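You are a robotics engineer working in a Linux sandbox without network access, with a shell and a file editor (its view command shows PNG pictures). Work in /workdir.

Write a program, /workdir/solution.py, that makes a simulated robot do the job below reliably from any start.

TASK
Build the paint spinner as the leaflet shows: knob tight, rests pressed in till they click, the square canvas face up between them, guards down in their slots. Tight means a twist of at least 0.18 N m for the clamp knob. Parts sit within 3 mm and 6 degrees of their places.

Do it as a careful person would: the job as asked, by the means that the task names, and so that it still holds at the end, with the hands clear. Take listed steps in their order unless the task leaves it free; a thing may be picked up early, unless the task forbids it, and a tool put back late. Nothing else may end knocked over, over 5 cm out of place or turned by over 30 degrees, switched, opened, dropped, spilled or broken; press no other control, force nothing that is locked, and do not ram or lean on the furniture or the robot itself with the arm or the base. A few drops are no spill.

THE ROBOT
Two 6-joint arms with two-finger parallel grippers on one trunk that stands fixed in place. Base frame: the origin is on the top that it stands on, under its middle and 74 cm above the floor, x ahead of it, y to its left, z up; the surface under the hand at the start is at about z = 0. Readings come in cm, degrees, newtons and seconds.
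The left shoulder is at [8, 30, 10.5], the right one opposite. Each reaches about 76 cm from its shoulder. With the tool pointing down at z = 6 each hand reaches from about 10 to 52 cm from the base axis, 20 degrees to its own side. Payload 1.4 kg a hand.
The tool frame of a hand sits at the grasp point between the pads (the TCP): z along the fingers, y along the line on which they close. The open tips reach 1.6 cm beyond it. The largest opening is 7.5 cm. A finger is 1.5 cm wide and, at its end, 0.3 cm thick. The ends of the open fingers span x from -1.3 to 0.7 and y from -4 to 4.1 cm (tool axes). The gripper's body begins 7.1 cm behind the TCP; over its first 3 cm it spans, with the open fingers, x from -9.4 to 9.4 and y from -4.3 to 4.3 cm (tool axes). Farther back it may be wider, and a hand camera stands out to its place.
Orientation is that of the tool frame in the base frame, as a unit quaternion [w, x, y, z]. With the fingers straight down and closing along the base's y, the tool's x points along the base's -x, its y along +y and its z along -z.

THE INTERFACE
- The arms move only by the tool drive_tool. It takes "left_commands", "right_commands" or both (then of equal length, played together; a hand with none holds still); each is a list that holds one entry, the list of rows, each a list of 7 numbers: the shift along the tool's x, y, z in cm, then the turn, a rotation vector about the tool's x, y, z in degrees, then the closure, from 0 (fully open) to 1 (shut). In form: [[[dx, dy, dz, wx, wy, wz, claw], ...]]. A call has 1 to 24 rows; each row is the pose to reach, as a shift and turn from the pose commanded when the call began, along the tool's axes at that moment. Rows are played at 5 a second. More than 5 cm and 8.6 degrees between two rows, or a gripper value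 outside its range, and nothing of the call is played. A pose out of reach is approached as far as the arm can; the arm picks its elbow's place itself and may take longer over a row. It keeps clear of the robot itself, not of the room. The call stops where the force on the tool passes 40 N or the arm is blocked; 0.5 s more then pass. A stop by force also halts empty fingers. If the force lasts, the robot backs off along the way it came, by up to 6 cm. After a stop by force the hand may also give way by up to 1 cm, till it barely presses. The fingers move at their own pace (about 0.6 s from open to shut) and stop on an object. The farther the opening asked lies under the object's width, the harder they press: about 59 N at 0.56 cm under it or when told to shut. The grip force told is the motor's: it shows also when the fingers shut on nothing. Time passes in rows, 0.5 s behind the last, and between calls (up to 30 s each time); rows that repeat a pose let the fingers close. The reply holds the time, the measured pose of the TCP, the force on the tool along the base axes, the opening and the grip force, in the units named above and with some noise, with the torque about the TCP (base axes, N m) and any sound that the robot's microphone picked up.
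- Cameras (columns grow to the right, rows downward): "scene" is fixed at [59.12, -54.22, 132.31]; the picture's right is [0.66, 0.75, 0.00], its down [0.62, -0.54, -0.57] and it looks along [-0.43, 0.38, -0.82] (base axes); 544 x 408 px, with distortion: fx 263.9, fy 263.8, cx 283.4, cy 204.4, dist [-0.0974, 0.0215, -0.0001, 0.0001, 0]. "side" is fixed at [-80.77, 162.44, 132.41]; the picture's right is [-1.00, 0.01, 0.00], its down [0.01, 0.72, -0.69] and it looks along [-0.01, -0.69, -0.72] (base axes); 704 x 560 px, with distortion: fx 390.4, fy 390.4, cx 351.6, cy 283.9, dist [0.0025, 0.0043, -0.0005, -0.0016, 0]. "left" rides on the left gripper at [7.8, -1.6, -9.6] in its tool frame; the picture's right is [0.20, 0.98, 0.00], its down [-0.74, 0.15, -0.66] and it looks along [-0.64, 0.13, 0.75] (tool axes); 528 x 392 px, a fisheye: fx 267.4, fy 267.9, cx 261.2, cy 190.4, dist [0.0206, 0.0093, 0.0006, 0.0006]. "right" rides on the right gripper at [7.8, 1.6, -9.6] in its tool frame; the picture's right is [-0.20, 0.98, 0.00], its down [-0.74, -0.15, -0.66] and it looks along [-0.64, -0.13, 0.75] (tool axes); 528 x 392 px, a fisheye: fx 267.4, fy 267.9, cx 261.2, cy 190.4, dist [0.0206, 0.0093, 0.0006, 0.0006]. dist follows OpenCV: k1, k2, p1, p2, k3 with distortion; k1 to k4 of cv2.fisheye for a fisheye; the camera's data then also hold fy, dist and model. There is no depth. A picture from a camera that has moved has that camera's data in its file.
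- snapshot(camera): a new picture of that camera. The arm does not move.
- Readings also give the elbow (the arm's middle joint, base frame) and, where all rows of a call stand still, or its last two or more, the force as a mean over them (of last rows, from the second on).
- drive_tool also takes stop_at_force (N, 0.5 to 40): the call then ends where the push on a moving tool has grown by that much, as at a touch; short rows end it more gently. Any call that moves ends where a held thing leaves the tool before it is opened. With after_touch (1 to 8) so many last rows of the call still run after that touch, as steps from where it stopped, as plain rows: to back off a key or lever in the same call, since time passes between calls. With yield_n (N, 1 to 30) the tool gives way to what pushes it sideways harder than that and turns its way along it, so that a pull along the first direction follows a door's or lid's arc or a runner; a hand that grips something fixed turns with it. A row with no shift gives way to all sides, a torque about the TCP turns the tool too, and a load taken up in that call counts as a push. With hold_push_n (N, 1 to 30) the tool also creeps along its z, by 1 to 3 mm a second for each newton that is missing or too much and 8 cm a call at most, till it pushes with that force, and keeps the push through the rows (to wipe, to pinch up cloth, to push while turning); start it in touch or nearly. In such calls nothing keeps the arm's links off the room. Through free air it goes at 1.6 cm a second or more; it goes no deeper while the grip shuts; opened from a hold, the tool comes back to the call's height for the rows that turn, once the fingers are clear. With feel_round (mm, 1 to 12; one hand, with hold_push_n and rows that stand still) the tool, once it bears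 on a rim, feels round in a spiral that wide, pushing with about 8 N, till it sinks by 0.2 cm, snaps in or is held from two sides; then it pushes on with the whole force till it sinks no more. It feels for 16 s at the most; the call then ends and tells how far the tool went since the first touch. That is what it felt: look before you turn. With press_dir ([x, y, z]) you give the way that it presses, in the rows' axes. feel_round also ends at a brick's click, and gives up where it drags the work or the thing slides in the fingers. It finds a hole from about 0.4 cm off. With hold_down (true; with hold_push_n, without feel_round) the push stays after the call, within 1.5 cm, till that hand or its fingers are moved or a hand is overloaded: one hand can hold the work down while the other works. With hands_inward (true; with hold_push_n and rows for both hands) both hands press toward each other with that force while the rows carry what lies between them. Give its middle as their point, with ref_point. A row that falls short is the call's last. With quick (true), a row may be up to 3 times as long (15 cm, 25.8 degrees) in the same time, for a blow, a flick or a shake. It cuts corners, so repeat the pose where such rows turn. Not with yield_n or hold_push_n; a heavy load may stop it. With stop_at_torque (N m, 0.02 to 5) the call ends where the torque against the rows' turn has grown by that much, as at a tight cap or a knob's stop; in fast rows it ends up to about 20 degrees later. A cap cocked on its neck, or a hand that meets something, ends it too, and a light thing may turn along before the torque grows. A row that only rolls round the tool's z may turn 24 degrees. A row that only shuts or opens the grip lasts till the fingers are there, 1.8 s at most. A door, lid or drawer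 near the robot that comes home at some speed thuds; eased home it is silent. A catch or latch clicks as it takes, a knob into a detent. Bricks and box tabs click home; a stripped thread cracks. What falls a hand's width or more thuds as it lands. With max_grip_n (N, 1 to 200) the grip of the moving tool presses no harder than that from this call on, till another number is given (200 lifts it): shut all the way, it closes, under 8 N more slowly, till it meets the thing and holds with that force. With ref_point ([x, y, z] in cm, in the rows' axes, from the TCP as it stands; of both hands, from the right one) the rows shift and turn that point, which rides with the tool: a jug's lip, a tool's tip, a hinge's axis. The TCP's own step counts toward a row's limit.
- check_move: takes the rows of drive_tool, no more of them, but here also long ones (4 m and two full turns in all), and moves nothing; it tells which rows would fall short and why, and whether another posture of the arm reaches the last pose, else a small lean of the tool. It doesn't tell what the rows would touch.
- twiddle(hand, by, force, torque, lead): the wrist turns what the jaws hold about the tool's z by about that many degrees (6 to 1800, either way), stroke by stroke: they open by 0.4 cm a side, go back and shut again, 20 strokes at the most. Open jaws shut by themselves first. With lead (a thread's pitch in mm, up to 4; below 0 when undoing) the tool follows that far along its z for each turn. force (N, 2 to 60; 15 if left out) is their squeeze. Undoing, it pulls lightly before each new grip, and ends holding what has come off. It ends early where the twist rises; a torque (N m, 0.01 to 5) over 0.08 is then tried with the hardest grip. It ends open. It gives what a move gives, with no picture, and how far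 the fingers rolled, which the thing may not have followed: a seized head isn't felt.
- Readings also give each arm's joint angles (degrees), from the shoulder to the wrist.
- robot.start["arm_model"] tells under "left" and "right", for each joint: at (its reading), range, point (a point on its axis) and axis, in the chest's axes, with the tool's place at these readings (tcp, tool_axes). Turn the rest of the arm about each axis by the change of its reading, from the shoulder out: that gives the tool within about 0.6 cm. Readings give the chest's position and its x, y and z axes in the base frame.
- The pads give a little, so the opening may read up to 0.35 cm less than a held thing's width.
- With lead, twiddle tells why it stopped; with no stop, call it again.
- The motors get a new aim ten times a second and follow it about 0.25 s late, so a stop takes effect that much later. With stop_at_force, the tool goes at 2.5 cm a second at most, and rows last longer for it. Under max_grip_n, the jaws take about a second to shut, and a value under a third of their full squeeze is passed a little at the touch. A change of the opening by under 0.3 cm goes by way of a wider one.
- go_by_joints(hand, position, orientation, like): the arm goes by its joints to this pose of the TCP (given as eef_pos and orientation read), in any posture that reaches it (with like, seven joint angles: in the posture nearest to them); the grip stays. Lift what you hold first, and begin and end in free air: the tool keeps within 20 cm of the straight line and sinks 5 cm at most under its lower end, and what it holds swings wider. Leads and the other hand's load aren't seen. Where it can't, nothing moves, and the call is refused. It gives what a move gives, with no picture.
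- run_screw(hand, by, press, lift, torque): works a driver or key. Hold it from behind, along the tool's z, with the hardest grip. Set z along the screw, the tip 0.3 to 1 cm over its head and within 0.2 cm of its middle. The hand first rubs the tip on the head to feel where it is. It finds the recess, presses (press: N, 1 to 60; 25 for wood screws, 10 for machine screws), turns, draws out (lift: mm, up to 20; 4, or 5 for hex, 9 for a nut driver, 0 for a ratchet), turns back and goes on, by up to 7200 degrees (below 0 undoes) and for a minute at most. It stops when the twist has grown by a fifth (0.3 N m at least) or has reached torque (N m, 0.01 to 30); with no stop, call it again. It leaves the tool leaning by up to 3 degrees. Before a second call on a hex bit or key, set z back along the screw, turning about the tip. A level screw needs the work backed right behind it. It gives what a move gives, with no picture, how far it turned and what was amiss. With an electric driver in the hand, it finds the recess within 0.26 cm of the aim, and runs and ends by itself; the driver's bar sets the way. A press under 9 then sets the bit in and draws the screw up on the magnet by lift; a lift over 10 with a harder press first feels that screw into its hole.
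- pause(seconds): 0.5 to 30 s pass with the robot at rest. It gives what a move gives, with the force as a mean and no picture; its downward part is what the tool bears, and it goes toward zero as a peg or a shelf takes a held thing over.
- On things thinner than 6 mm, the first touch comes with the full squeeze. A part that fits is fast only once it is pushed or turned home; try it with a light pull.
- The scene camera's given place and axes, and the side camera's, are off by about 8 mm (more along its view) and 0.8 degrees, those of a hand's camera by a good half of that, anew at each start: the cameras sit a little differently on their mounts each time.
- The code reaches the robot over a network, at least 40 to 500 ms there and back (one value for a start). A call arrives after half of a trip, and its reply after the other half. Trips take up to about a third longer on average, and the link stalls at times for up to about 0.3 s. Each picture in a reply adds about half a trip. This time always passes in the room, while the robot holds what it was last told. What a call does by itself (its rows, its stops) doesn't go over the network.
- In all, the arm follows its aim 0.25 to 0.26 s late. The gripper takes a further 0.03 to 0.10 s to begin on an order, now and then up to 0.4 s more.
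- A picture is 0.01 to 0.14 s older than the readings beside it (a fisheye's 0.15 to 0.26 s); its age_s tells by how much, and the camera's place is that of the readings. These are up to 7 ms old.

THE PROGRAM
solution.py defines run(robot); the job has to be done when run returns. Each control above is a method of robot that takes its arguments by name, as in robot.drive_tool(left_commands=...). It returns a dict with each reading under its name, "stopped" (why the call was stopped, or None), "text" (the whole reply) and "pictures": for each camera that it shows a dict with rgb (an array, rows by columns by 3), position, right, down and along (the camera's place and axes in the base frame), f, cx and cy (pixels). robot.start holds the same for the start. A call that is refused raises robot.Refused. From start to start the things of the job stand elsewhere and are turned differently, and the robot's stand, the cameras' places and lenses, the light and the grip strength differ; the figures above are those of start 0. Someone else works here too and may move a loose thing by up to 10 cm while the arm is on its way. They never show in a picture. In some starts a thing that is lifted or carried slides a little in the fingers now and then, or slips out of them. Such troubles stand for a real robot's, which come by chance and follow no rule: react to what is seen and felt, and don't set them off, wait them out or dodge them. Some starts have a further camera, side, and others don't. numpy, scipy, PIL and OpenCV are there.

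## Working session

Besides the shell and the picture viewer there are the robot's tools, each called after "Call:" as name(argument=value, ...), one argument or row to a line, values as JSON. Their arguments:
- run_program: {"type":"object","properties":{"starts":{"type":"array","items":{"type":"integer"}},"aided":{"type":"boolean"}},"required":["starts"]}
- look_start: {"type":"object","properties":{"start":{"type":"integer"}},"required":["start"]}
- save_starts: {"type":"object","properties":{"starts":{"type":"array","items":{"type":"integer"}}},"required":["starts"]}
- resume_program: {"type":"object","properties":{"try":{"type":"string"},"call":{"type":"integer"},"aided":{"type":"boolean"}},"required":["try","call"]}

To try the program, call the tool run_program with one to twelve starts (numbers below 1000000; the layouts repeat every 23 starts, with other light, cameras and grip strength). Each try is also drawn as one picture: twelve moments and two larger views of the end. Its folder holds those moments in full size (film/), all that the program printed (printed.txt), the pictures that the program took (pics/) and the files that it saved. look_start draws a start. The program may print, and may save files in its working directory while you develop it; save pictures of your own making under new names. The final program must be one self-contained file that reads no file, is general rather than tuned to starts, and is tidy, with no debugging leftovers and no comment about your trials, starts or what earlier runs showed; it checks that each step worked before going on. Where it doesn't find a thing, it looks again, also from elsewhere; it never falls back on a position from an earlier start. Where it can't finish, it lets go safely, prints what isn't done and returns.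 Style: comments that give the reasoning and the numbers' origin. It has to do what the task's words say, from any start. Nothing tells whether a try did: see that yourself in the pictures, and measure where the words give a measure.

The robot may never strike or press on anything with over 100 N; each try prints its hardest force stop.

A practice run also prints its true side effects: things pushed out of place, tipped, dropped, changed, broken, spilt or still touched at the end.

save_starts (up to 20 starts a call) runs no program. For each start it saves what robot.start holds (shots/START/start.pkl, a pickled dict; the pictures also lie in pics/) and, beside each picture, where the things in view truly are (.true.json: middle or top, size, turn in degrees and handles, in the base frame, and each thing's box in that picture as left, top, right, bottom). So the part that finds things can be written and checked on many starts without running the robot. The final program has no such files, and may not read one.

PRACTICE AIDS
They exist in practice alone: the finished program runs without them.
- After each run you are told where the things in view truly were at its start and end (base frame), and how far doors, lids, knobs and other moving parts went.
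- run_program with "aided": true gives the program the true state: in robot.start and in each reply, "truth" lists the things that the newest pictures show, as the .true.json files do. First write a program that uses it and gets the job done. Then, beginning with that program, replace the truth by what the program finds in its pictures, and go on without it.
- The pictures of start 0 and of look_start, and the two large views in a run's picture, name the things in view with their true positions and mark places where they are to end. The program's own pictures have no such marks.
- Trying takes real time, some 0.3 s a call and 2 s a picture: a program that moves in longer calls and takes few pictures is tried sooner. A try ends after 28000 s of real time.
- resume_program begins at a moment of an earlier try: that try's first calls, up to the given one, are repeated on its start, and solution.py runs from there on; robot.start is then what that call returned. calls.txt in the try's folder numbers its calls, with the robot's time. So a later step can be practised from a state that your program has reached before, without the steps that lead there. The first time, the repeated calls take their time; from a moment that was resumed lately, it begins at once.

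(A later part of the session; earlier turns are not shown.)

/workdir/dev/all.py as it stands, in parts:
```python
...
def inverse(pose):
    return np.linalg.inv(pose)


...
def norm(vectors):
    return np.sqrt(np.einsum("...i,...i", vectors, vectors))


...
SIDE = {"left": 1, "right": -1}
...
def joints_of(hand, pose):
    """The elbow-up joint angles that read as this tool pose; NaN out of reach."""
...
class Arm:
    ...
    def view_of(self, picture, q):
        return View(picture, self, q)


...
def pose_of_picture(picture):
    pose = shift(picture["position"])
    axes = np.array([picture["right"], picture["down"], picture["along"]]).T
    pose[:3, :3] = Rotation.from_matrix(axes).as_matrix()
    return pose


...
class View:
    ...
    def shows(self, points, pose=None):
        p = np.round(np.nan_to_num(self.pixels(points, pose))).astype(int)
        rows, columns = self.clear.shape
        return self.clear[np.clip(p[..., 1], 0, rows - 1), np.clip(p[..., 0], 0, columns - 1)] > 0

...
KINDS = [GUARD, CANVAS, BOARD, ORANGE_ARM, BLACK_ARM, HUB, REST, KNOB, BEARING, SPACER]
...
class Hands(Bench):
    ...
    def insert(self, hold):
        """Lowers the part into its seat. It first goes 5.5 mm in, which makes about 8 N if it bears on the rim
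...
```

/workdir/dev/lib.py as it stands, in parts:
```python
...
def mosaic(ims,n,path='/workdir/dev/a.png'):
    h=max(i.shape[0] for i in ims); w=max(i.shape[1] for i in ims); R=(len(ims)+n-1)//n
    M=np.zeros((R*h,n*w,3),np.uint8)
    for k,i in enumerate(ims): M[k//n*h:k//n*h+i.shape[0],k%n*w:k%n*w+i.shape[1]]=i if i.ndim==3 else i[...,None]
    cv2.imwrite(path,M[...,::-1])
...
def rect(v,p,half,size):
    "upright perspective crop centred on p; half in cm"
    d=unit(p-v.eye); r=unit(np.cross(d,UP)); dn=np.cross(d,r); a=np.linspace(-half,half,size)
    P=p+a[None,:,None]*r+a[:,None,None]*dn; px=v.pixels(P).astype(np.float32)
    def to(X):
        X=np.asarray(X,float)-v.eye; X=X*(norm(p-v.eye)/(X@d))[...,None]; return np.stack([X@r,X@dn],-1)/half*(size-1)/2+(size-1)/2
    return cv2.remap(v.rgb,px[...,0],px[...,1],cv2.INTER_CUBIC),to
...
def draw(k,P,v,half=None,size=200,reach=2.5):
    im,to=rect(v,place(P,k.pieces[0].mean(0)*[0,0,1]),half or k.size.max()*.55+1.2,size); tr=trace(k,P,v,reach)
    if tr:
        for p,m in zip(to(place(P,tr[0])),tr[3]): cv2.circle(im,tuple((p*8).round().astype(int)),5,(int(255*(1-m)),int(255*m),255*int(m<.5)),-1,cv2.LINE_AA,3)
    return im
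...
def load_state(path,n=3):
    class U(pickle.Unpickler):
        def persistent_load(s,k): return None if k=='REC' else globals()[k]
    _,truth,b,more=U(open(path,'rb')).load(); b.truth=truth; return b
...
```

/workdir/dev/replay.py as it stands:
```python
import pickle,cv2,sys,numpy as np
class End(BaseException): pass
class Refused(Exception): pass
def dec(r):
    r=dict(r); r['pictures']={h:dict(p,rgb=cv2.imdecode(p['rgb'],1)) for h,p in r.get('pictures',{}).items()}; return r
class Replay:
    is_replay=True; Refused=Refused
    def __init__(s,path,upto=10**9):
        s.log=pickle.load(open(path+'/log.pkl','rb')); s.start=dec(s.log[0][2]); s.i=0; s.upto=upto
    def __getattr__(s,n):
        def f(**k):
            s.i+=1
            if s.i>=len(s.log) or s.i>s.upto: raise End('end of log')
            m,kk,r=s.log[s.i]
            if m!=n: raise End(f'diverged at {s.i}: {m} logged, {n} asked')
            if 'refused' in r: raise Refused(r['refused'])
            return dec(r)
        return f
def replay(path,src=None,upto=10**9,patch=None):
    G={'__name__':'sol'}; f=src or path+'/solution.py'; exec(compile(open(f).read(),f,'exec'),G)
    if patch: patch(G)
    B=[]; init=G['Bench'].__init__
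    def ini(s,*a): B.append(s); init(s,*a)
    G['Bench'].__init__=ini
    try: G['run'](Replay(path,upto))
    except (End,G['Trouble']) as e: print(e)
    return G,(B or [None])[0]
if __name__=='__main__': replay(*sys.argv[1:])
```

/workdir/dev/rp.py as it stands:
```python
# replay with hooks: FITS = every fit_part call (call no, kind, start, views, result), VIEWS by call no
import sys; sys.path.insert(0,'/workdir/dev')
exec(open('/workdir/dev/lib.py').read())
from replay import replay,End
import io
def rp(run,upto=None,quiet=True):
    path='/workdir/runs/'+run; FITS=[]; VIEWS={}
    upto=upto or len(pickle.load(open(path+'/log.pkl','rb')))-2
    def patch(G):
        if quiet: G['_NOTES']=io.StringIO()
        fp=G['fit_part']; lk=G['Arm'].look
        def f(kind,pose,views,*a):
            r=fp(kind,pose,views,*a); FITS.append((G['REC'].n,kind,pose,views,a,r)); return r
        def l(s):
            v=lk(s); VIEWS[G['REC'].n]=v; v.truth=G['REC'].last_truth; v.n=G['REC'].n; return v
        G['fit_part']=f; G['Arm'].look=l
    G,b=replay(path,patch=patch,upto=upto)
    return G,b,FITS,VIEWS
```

View /workdir/dev/a.png

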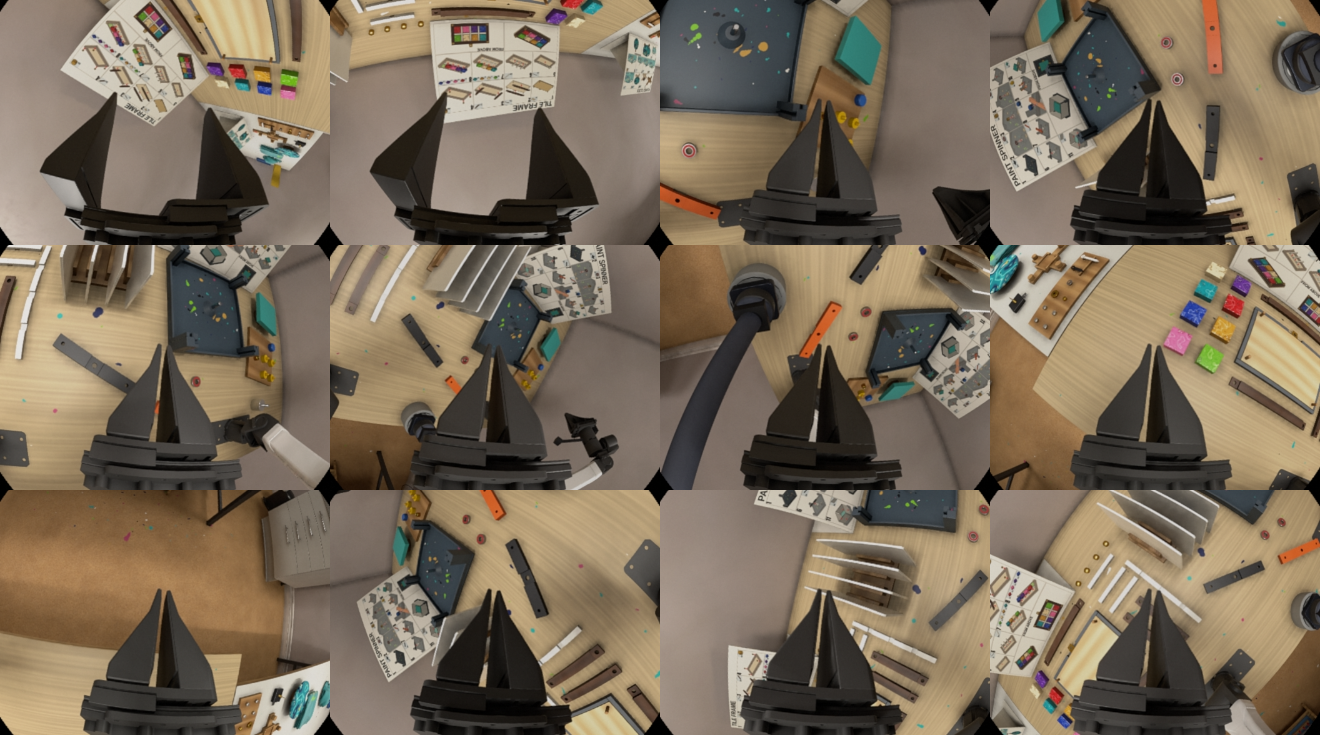

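```bash
cd /workdir && cat > /tmp/t.py <<'E'
import sys; sys.path.insert(0,'/workdir/dev')
from rp import *
G,b,F,V=rp('024_start82',404)
ims=[]
for n in (131,403):
    fs=[f for f in F if f[0]==n and len(f[3])==3 and f[3][-1].n==n]; f=max(fs,key=lambda f:f[5][1]); k=[k for k in KINDS if k.name==f[1].name][0]
    print(n,len(fs),[round(x[5][1],2) for x in fs])
    ims+=[draw(k,f[5][0],v,size=220) for v in f[3]]
P=np.array([16.3,-32,1.2]); vs=sorted([v for n,v in V.items() if 258<n<304 and v.shows(P)],key=lambda v:norm(v.eye-P)); print([round(norm(v.eye-P)) for v in vs])
ims+=[rect(v,P,4,220)[0] for v in vs[:6]]
mosaic(ims,6)
E
time python3 /tmp/t.py
```

```text
end of log
131 18 [np.float64(0.23), np.float64(0.19), np.float64(0.59), np.float64(0.54), np.float64(0.44), np.float64(0.24), np.float64(0.35), np.float64(0.31), np.float64(0.26), np.float64(0.53), np.float64(0.28), np.float64(0.25), np.float64(0.31), np.float64(0.28), np.float64(0.24), np.float64(0.31), np.float64(0.53), np.float64(0.59)]
403 2 [np.float64(0.18), np.float64(0.18)]
[30, 31, 35, 41, 42, 43]
real	3m38.644s
user	3m54.424s
sys	0m8.091s
```

View /workdir/dev/a.png

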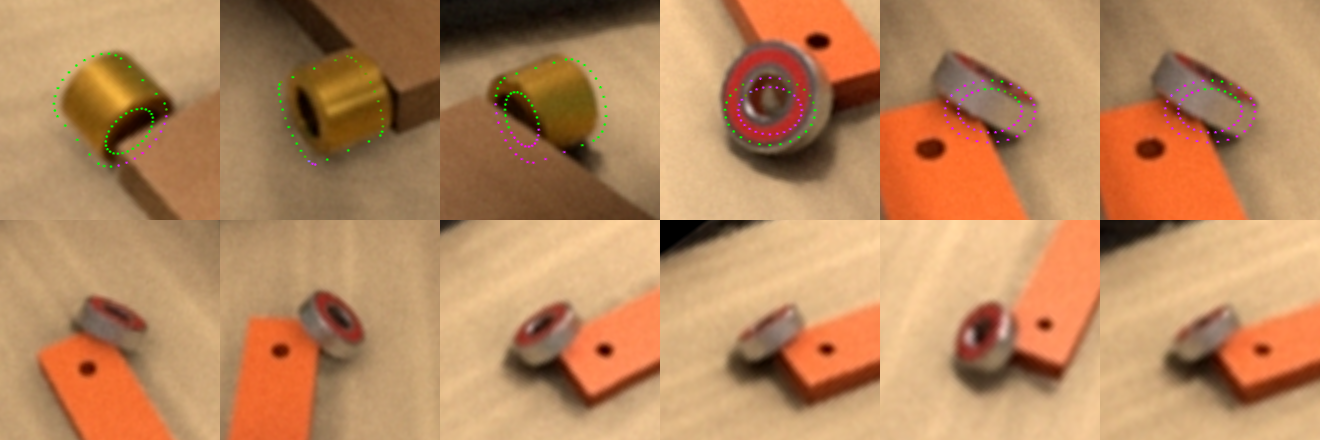

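```bash
cd /workdir && sed -n 80,120p dev/lib.py; cat >> dev/lib.py <<'E'
def run_views(run,b,a,z):
    "views of a run's log (calls a..z) rebuilt with the arms of state b; no replay"
    L=pickle.load(open('/workdir/runs/%s/log.pkl'%run,'rb')); V={}; w={}
    for i,(n,k,r) in enumerate(L[:z+1]):
        for h in SIDE: w[h]=r.get(h+'_grip_width',w.get(h))
        if n=='snapshot' and i>=a:
            arm=b.left if k['camera']=='left' else b.right; p=r['pictures'][arm.hand]; p=dict(p,rgb=cv2.imdecode(p['rgb'],1)); keep=arm.width; arm.width=w[arm.hand]
            V[i]=v=arm.view_of(p,joints_of(arm.hand,pose_of_picture(p)@inverse(arm.read_mount))); v.n=i; v.truth=r.get('truth'); arm.width=keep
    return V
def state(run,n=9999):
    import re
    m=max(int(re.findall(r'\d+',f)[-1]) for f in glob.glob('/workdir/runs/%s/state*.pkl'%run) if int(re.findall(r'\d+',f)[-1])<=n)
    b=load_state('/workdir/runs/%s/state%d.pkl'%(run,m)); return b[2] if isinstance(b,tuple) else b
E
```

```text
        a=Arm(r,hand,{}); a.q,a.width,a.errors=q,width,errors; return a
    for f in sorted(glob.glob('/workdir/dev/fits/%s.pkl'%pat)):
        for c in pickle.load(open(f,'rb')):
            if who and c['who'] not in who or kind and c['kind'] not in kind: continue
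            V=[]
            for d in c['views']:
                a=arm(d['hand'],d['q'],d['width'],d['errors']); a.colour_cast=d['cast']
                v=View(dict(rgb=cv2.imdecode(d['png'],1),f=d['focal'][0],fy=d['focal'][1],cx=d['centre'][0],cy=d['centre'][1],dist=d['lens'][3::-1]),a,d['q']); v.pose,v.doubt=d['pose'],d['doubt']; V.append(v)
            c['views']=V; c['screens']=[Solid(*s) if len(s)==3 else arm(*s) for s in c['screens']]; c['kind']=k=globals()[c['kind']]; c['true']=None
            if c['tbase']:
                W=c['base']@inverse(upright([*c['tbase']['centre'][:2],0],c['tbase']['yaw']+90)); c['centre']=k.middle+UP*{'hub':1.3,'rest':.15}.get(k.name,0)
                T=[(place(W,np.array(t['centre'])),t['tilt']) for t in c['truth'] if t['name']==TN[k.name]]
                if T: c['true'],c['tilt']=min(T,key=lambda t:norm(t[0]-place(c['pose'],c['centre'])))
            yield c
def load_state(path,n=3):
    class U(pickle.Unpickler):
        def persistent_load(s,k): return None if k=='REC' else globals()[k]
    _,truth,b,more=U(open(path,'rb')).load(); b.truth=truth; return b
def rel(*a): return ''
tell=sense=rel
```

```bash
cd /workdir && wc -l dev/src/* && cat dev/src/10_geom.py dev/src/20_arm.py
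```

```text
   229 dev/src/10_geom.py
   368 dev/src/20_arm.py
   276 dev/src/30_view.py
   285 dev/src/40_parts.py
   403 dev/src/50_bench.py
   438 dev/src/60_hands.py
   485 dev/src/70_build.py
  2484 total
"""Builds the paint spinner: bearing, spacer, bearing, hub, black arm, orange arm,
knob, four rests, canvas, four guards.

Lengths are in cm, angles in degrees and forces in newtons, in the robot's base frame.
"""
import contextlib
import functools
import heapq
import itertools

import cv2
import numpy as np
from scipy import ndimage
from scipy.optimize import least_squares
from scipy.spatial.distance import cdist
from scipy.spatial.transform import Rotation

UP = np.array([0.0, 0.0, 1.0])


class Trouble(Exception):
    """A step did not work; the text says what was seen or felt."""


class Lost(Trouble):
    """A part is not where it was: it has been moved, or has slipped from the fingers."""


class OutOfReach(Trouble):
    """The robot would not go all the way to a pose."""


# ---------------------------------------------------------------- geometry
# A pose is a 4 x 4 matrix. All helpers take stacks of them as well.

def turn(axis, angle):
    """The pose that turns about coordinate axis 0, 1 or 2."""
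    a = np.radians(angle)
    pose = np.zeros(np.shape(a) + (4, 4)) + np.eye(4)
    i, j = (axis + 1) % 3, (axis + 2) % 3
    pose[..., i, i] = pose[..., j, j] = np.cos(a)
    pose[..., j, i] = np.sin(a)
    pose[..., i, j] = -np.sin(a)
    return pose


def shift(vector):
    pose = np.zeros(np.shape(vector)[:-1] + (4, 4)) + np.eye(4)
    pose[..., :3, 3] = vector
    return pose


def twist(six):
    """The pose made of a shift and a rotation vector."""
    pose = shift(six[:3])
    pose[:3, :3] = cv2.Rodrigues(np.radians(six[3:]))[0]
    return pose


def untwist(pose):
    return np.r_[pose[:3, 3], Rotation.from_matrix(pose[:3, :3]).as_rotvec(degrees=True)]


def inverse(pose):
    return np.linalg.inv(pose)


def place(pose, points):
    """Points given in the frame of a pose, in the frame around it."""
    if np.ndim(points) == 1:
        return pose[..., :3, :3] @ np.asarray(points, float) + pose[..., :3, 3]
    return points @ np.swapaxes(pose[..., :3, :3], -1, -2) + pose[..., None, :3, 3]


def norm(vectors):
    return np.sqrt(np.einsum("...i,...i", vectors, vectors))


def unit(vectors):
    return vectors / (norm(vectors)[..., None] + 1e-12)


def wrap(angle, period=360):
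    return (angle + period / 2) % period - period / 2


def heading(vector):
    return np.degrees(np.arctan2(vector[..., 1], vector[..., 0]))


def tilt(pose):
    """How far the z axis of a pose is from straight up."""
    return np.degrees(np.arccos(np.clip(pose[..., 2, 2], -1, 1)))


def upright(point, yaw=0.0):
    return shift(point) @ turn(2, yaw)


def flattened(pose):
    """The upright pose on the bench under a pose."""
    return upright(pose[:3, 3] * [1, 1, 0], heading(pose[:3, 0]))


def between(a, b, share):
    return a @ twist(share * untwist(inverse(a) @ b))


def grid(*axes):
    """All combinations of the values given, one in each row."""
    return np.stack(np.meshgrid(*axes, indexing="ij"), -1).reshape(-1, len(axes)).astype(float)


def hand_down(yaw, lean=0.0, toward=0.0):
    """The tool pointing down, its camera facing `yaw`, then leant to point `toward`."""
    return turn(2, toward) @ turn(1, -lean) @ turn(2, yaw - toward) @ turn(1, 180)


def solve(residuals, start, rounds=6):
    """Gauss-Newton steps; returns the solution and its information matrix."""
    x = np.array(start, float)
    for _ in range(rounds):
        r = residuals(x)
        jac = np.array([residuals(x + 1e-4 * e) - r for e in np.eye(len(x))]).T / 1e-4
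        step = np.linalg.lstsq(jac, -r, rcond=None)[0]
        x += step
        if np.abs(step).max() < 2e-3:
            break
    return x, jac.T @ jac


class Solid:
    """A box or an upright cylinder about the origin of a pose, to be kept clear of."""

    def __init__(self, pose, half, is_round=False):
        self.pose, self.half, self.is_round = pose, np.array(half, float), is_round
        self.inward = inverse(pose)

    @classmethod
    def spanning(cls, low, high, frame=np.eye(4)):
        low, high = np.array(low, float), np.array(high, float)
        return cls(frame @ shift((low + high) / 2), np.abs(high - low) / 2)

    def distance(self, points):
        x, y, z = np.abs(np.moveaxis(place(self.inward, points), -1, 0))
        beyond = [np.sqrt(x * x + y * y) - self.half[0]] if self.is_round else [x - self.half[0], y - self.half[1]]
        beyond.append(z - self.half[2])
        return np.sqrt(sum(np.maximum(d, 0) ** 2 for d in beyond)) + np.minimum(functools.reduce(np.maximum, beyond), 0)

    def hides(self, eye, points):
        a = place(self.inward, eye)
        d = place(self.inward, points) - a + 1e-9
        near, far = (-self.half - a) / d, (self.half - a) / d
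        enter, leave = np.minimum(near, far).max(-1), np.maximum(near, far).min(-1)
        return (enter < leave) & (enter < 1) & (leave > 0)


# -------------------------------------------------------------- kinematics
# The links are those of robot.start["arm_model"], with its idle third joint left out
# and the left arm's mirrored joints counted in the sense of the right arm's.

SIDE = {"left": 1, "right": -1}
LINKS = np.array([[6, 0, 10.5], [2, 0, 0], [0, 0, 26.404], [24.5, 0, 6], [0, 0, -7.4], [0, 0, 0]])
SHOULDER_Y = 30.0
TCP = np.array([4.4, 0, 16.63])
Q_MIN = np.array([-148, -88, 2, -88, -88, -118.0])
Q_MAX = np.array([148, 118, 175, 88, 88, 118.0])


def chain(hand, q, link_errors=0.0):
    """The frames of the six joints and, last, that of the tool."""
    links = LINKS + link_errors
    turns = (turn(2, q[..., 0]), turn(1, q[..., 1]), turn(1, q[..., 2] - 90), turn(1, q[..., 3] - 90),
             turn(0, -q[..., 4]), turn(1, 180) @ turn(2, q[..., 5]))
    frames = [shift([0, SHOULDER_Y * SIDE[hand], 0])]
    for link, joint in zip(links, turns):
< truncated lines 236-393 >
...s own shapes the large balls are 1 cm too large."""
        centres, radii = self.balls(q, opening, NO_LOAD, as_read=True)
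        centres, radii = centres[..., 11:, :], (radii - (radii > 1.4))[11:]
        middle = centres.reshape(-1, 3).mean(0)
        extent = norm(centres - middle).max() + 10
        kept_off = [(solid, margin) for solids, margin in ((self.other.trunk(other_q), 2.7), (MAST, 1.8))
                    for solid in solids if solid.distance(middle) < extent] + [(solid, 2.2) for solid in self.trunk(q)]
        return np.min([(solid.distance(centres) - radii).min(-1) - margin for solid, margin in kept_off], 0) - self.caution

    def clearance(self, q, opening=None, load=None, ignore=(), other_q=None):
        """The least distance to the room, the parts and the robot, with the other arm at `other_q` or where it is."""
        is_in_reach, q = room_in_joints(q) > 0.7, np.nan_to_num(q)
        other_q = self.other.q if other_q is None else other_q
        centres, radii = self.balls(q, opening, load)
        gaps = self.leeway(q, opening, other_q)
        middle = centres[..., 12:, :].reshape(-1, 3).mean(0)
        extent = (norm(centres - middle) + radii)[centres[..., 2] - radii < 20].max(initial=0)
        for name, solid in self.solids.items():
            is_near = solid.half.max() > 15 or solid.distance(middle) < extent + 5
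            if is_near and not name.startswith(tuple(ignore)):
                gaps = np.minimum(gaps, (solid.distance(centres) - radii).min(-1))
        if "other arm" not in ignore:
            gaps = np.minimum(gaps, self.other.gap_to(centres, radii, other_q))
        # With the wrist over the shoulder's axis, the robot may swing the whole arm round.
        wrist = place(turn(2, -q[..., 0]), chain(self.hand, q)[5][..., None, :3, 3] - self.foot)
        return np.where(is_in_reach & (wrist[..., 0, 0] > 10), gaps, -99)

    def gap_to(self, centres, radii, q=None):
        """The distance from this arm, taken as fewer and larger balls, to the other arm's balls."""
        q = self.q if q is None else q
        if self.coarse[0] is not q:
            own, sizes = self.balls(q)
            kept = []
            for i in np.argsort(-sizes):
                if np.all(norm(own[i] - own[kept]) + sizes[i] > np.maximum(sizes[kept], 1.0) + 0.5):
                    kept.append(i)
            self.coarse = q, own[kept], np.maximum(sizes[kept], 1.0) + 0.5
        _, own, sizes = self.coarse
        gaps = cdist(centres.reshape(-1, 3), own) - sizes
        return (gaps.min(1).reshape(centres.shape[:-1]) - radii).min(-1)

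    def hides(self, eye, points):
        """Whether this arm is in the way between the other hand's camera and each point."""
        centres, radii = self.balls(self.q, self.width, NO_LOAD)
        offsets = centres - eye
        ahead, away = unit(points - eye) @ np.swapaxes(offsets, -1, -2), norm(offsets)[..., None, :]
        along = np.clip(ahead, 0, norm(points - eye)[..., None] - 0.3)
        return (away ** 2 - 2 * along * ahead + along ** 2 < (radii + 0.3) ** 2).any(-1) & (away.min(-1) > 3)

    def find_way(self, goal, opening, margin, attempts=70):
        """Corners of a free way in joint space, from two trees grown toward each other, or None.
        Close to either end the way may be as near to things as that end is."""
        ends = np.array([self.aim, goal])
        end_tips = self.tool(ends)[:, :3, 3]
        end_gaps = np.array([self.clearance(np.clip(self.aim, Q_MIN + 1, Q_MAX - 1)) - 0.4,
                             self.clearance(goal, opening) - 0.15])

        def free(a, b):
            q = np.clip(np.linspace(a, b, int(np.abs(b - a).max() / 2.5) + 3), Q_MIN + 1, Q_MAX - 1)
            away = norm(self.tool(q)[:, None, :3, 3] - end_tips)
            gaps = self.clearance(q)
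            if opening is not None:
                gaps = np.where(away[:, 0] < away[:, 1], gaps, self.clearance(q, opening))
            return np.all(gaps >= np.minimum(margin, (end_gaps + 0.2 * away).min(1)))

        rng = np.random.default_rng(attempts)
        trees = [[[ends[0]]], [[ends[1]]]]
        if free(*ends):
            return list(ends)
        for attempt in range(attempts):
            via = ends[0] + rng.uniform(-0.1, 1.1) * (ends[1] - ends[0])
            via += rng.normal([0, -8, -4, -10, 0, 0], np.array([5, 8, 8, 12, 10, 15]) * (1 + attempt % 100 / 20))
            if attempt % 4 == 3:
                via = ends[attempt // 4 % 2] + rng.normal([0, -2, -3, -2, 0, 0], 4)
            via = np.clip(via, Q_MIN + 2, Q_MAX - 2)
            found = []
            for tree in trees:
                nearest = min(tree, key=lambda branch: norm(branch[-1] - via))
                for branch in [tree[0]] + [nearest] * (nearest is not tree[0]):
                    if free(branch[-1], via):
                        tree.append(branch + [via])
                        found.append(branch)
                        break
            if len(found) == 2:
                return found[0] + [via] + found[1][::-1]
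        return None

    # Moving

    def send(self, commands, openings=None, **options):
        """Plays joint commands as rows. Returns whether a stop that `options` ask for ended them."""
        openings = np.broadcast_to(self.opening if openings is None else openings, len(commands))
        path = np.vstack([self.command, np.clip(commands, Q_MIN + 0.1, Q_MAX - 0.1)])
        counts = np.ceil(self.rows_needed(path, 4.7, 8.2) / (3 if "quick" in options else 1) + 1e-9).astype(int)
        commands = np.vstack([np.linspace(a, b, count + 1)[1:] for a, b, count in zip(path, path[1:], counts)])
        openings = np.repeat(openings, counts)
        # Twenty rows of 8 degrees stay under the half turn that a rotation vector can hold.
        for first in range(0, len(commands), 20):
            part = commands[first:first + 20]
            self.take_readings(self.robot.drive_tool(**self.rows(part, openings[first:first + 20]), **options))
            stopped = self.reply["stopped"]
            if stopped:
                self.forget_command()
                if "left the tool" in stopped:
                    raise Lost(stopped)
                if not options.keys() & {"stop_at_force", "stop_at_torque", "feel_round"}:
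                    raise Trouble(stopped)
                return True
            if "out of reach" in self.reply["text"]:
                self.forget_command()
                if "would meet" in self.reply["text"]:
                    self.back_off()
                    raise OutOfReach(f"the {self.hand} arm would meet the robot")
                # A command that only lies a little beyond a joint's stop does no harm.
                if np.abs(commands[-1] - self.q).max() > 6:
                    raise OutOfReach(f"the {self.hand} arm falls short of a pose")
        return False

    def back_off(self):
        """At the limit that the robot keeps to itself it refuses most moves, so the hand steps right away from it."""
        q = self.joints_for(shift(unit(grid([-1, 0, 1], [-1, 0, 1], [0.3, 1]))) @ self.tool())
        step = q[(self.leeway(np.nan_to_num(q), None, self.other.q) + 0.5 * self.clearance(q)).argmax()] - self.q
        self.take_readings(self.robot.drive_tool(**self.rows(self.command + np.outer([1, 1], np.nan_to_num(step)), [self.opening] * 2)))
        self.forget_command()

    def rows(self, commands, openings):
        """Joint commands as an argument for drive_tool. The last one becomes the present command."""
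        poses = inverse(chain(self.hand, self.command)[-1]) @ chain(self.hand, commands)[-1]
        claws = np.clip(1 - np.array(openings) / FULL_OPEN, 0, 1)
        self.command, self.opening = commands[-1], float(openings[-1])
        return {self.hand + "_commands": [[[*untwist(pose).tolist(), float(claw)] for pose, claw in zip(poses, claws)]]}

    def rows_needed(self, path, step, angle):
        """For each leg of a path, how many rows of `step` cm and `angle` degrees it is long."""
        poses = chain(self.hand, path)[-1]
        moves = inverse(poses[:-1]) @ poses[1:]
        angles = np.degrees(Rotation.from_matrix(moves[:, :3, :3]).magnitude())
        return np.maximum(norm(moves[:, :3, 3]) / step, angles / angle)

    def forget_command(self):
        """After a stop the robot's command is known only roughly: from the readings and what the hand bears."""
        self.aim, self.last_way, self.droop, self.is_adrift = self.q, np.zeros(6), np.zeros(6), True
        self.command = self.q + self.pushing(-self.force)

    def pushing(self, force):
        """What to add to the joints' commands for the fingertips to push with this force."""
        return GIVE * np.degrees(force @ self.jacobian(self.aim, UP)) / 100

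    def follow(self, path, rest=0, openings=None, **options):
        """Goes through joint angles, leading each joint by its friction so that it keeps up."""
        commands = []
        for q in path:
            self.last_way = np.clip(self.last_way + (q - self.aim) / 0.08, -1, 1)
            self.aim = q
            commands.append(q + self.droop + FRICTION * self.last_way)
        return self.send(np.array(commands + commands[-1:] * rest), openings, **options)

    def paced(self, path, step):
        """Rows along a finely sampled path, at most `step` cm or 7 degrees each, eased at both ends."""
        rows = np.maximum(self.rows_needed(path, step, min(6.8, 4 * step)), np.abs(np.diff(path, axis=0)).max(1) / 10)
        done = np.r_[0, np.cumsum(rows + 1e-9)]
        pace = np.r_[0.35, 0.7, np.ones(max(0, int(np.ceil(done[-1] - 2)))), 0.65, 0.3]
        at = np.cumsum(pace) / pace.sum() * done[-1]
        return np.stack([np.interp(at, done, joint) for joint in path.T], -1)

    def travel(self, goal, opening=None, rest=0, then=(), requests=2):
        """Goes to joint angles by a free way. The other arm is asked to fold up if it is near
        them or near the postures to follow, or if no roomy way works at once."""
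        if self.is_adrift:
            self.accept_position()
        if self.other.gap_to(*self.balls(np.array([goal, *then]))).min() < 3:
            self.other.park(requests - 1)
        for margin, attempts in ((2.5, 60), (2.5, 70), (1.2, 150), (0.4, 400)):
            way = self.find_way(goal, opening, margin, attempts)
            try:
                if way:
                    return self.pass_along(way, opening, rest)
            except OutOfReach:
                self.accept_position()
                self.caution += 0.4
            self.other.park(requests - 1)
        raise OutOfReach(f"there is no free way for the {self.hand} arm")

    def pass_along(self, way, opening, rest):
        """Slower with a load, so that it keeps its seat. The fingers go to their new opening where they have most room."""
        rows = self.paced(np.vstack([np.linspace(a, b, 30) for a, b in zip(way, way[1:])]), 2.8 if len(self.load) else 4.0)
        if opening is not None:
            room = self.clearance(rows, tuple(np.linspace(self.width, opening, 5).round(1))).clip(max=2)
            room = ndimage.minimum_filter1d(room, 4, origin=-2)
            opening = np.where(np.arange(len(rows) + rest) < room.argmax(), self.opening, opening)
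        self.follow(rows, rest, opening)

    def park(self, requests=1):
        """Folds the arm up, unless it holds something."""
        if requests >= 0 and not self.is_busy and not len(self.load) and np.abs(self.aim - self.parked).max() > 3:
            self.travel(self.parked, requests=requests)

    def straight(self, pose, step=1.0, rest=0, opening=None, **options):
        """Takes the tool to a pose along a line."""
        start = self.tool(self.aim)
        path = self.joints_for(np.array([between(start, pose, s) for s in np.linspace(0, 1, 13)]))
        if room_in_joints(path).min() < -3:
            raise Trouble(f"a straight move leaves the {self.hand} arm's reach")
        return self.follow(self.paced(path, step), rest, opening, **options)

    def settle(self, pose, point=(0, 0, 0), within=0.06, rounds=4):
        """Brings a point of the tool over where it would be at `pose`, going by the readings.
        The three big joints stick and jump on small steps, so the wrist does the last 4 mm."""
        point = np.array(point, float)
        for _ in range(rounds):
            miss = place(pose, point) - place(self.tool(), point)
            if norm(miss[:2]) < within and abs(miss[2]) < 0.3:
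                break
            jac, step = self.jacobian(self.q, point), np.zeros(6)
            if norm(miss[:2]) > 0.4 or abs(miss[2]) > 0.3:
                step[:3] = np.linalg.solve(jac[:, :3], miss)
            else:
                use = jac[:2, 3:5]
                step[3:5] = np.linalg.solve(use.T @ use + 0.004 * np.eye(2), use.T @ miss[:2])
                step[np.abs(step) * norm(jac[:2].T) < 0.03] = 0
            self.accept_position()
            self.follow(np.linspace(self.q, self.q + step, 4)[1:], 2)
        self.accept_position()

    def accept_position(self):
        """In free air, puts what the arm is off its aim down to droop, which later moves make up for.
        After a stop it is put down to the command instead, since only friction parts that from the readings."""
        if self.is_adrift:
            self.command, self.droop, self.is_adrift = self.q + FRICTION * self.last_way, np.zeros(6), False
        else:
            self.droop = np.clip(self.droop + self.aim - self.q, -4, 4)
        self.aim = self.q

    def ease(self):
        """Takes the push off the hand, so that it does not jump when the fingers open."""
        self.aim, self.last_way = self.q, np.zeros(6)
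        self.follow([self.q], 1)

    def retreat(self, distance, rise=0.0):
        """Draws the hand back along its fingers, and upward, as far as reach and room allow."""
        shares = np.linspace(0, 1, 9)[:, None] * UP
        tools = shift(rise * shares) @ self.tool(self.aim) @ shift(-distance * shares)
        gaps = self.clearance(self.joints_for(tools), self.opening)
        gaps -= min(gaps[0], 0.3)
        last = np.flatnonzero((gaps >= 0) & (np.minimum.accumulate(gaps) > -0.6))[-1]
        if last:
            self.straight(tools[last], 0.8, 2)
        self.accept_position()

    def grip(self, opening, force=200):
        self.send(np.array([self.command] * 2), opening, max_grip_n=force)
        return self.width

    def look(self):
        """A picture from this hand. It is 0.2 s old, about the age of the last readings, so its
        joint angles are taken as the mean of those and the ones that come with it."""
        picture = self.robot.snapshot(camera=self.hand)["pictures"][self.hand]
        q = joints_of(self.hand, pose_of_picture(picture) @ inverse(self.read_mount))
        return self.view_of(picture, (q + self.q) / 2 if np.abs(q - self.q).max() < 0.5 else q)

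    def view_of(self, picture, q):
        return View(picture, self, q)
```

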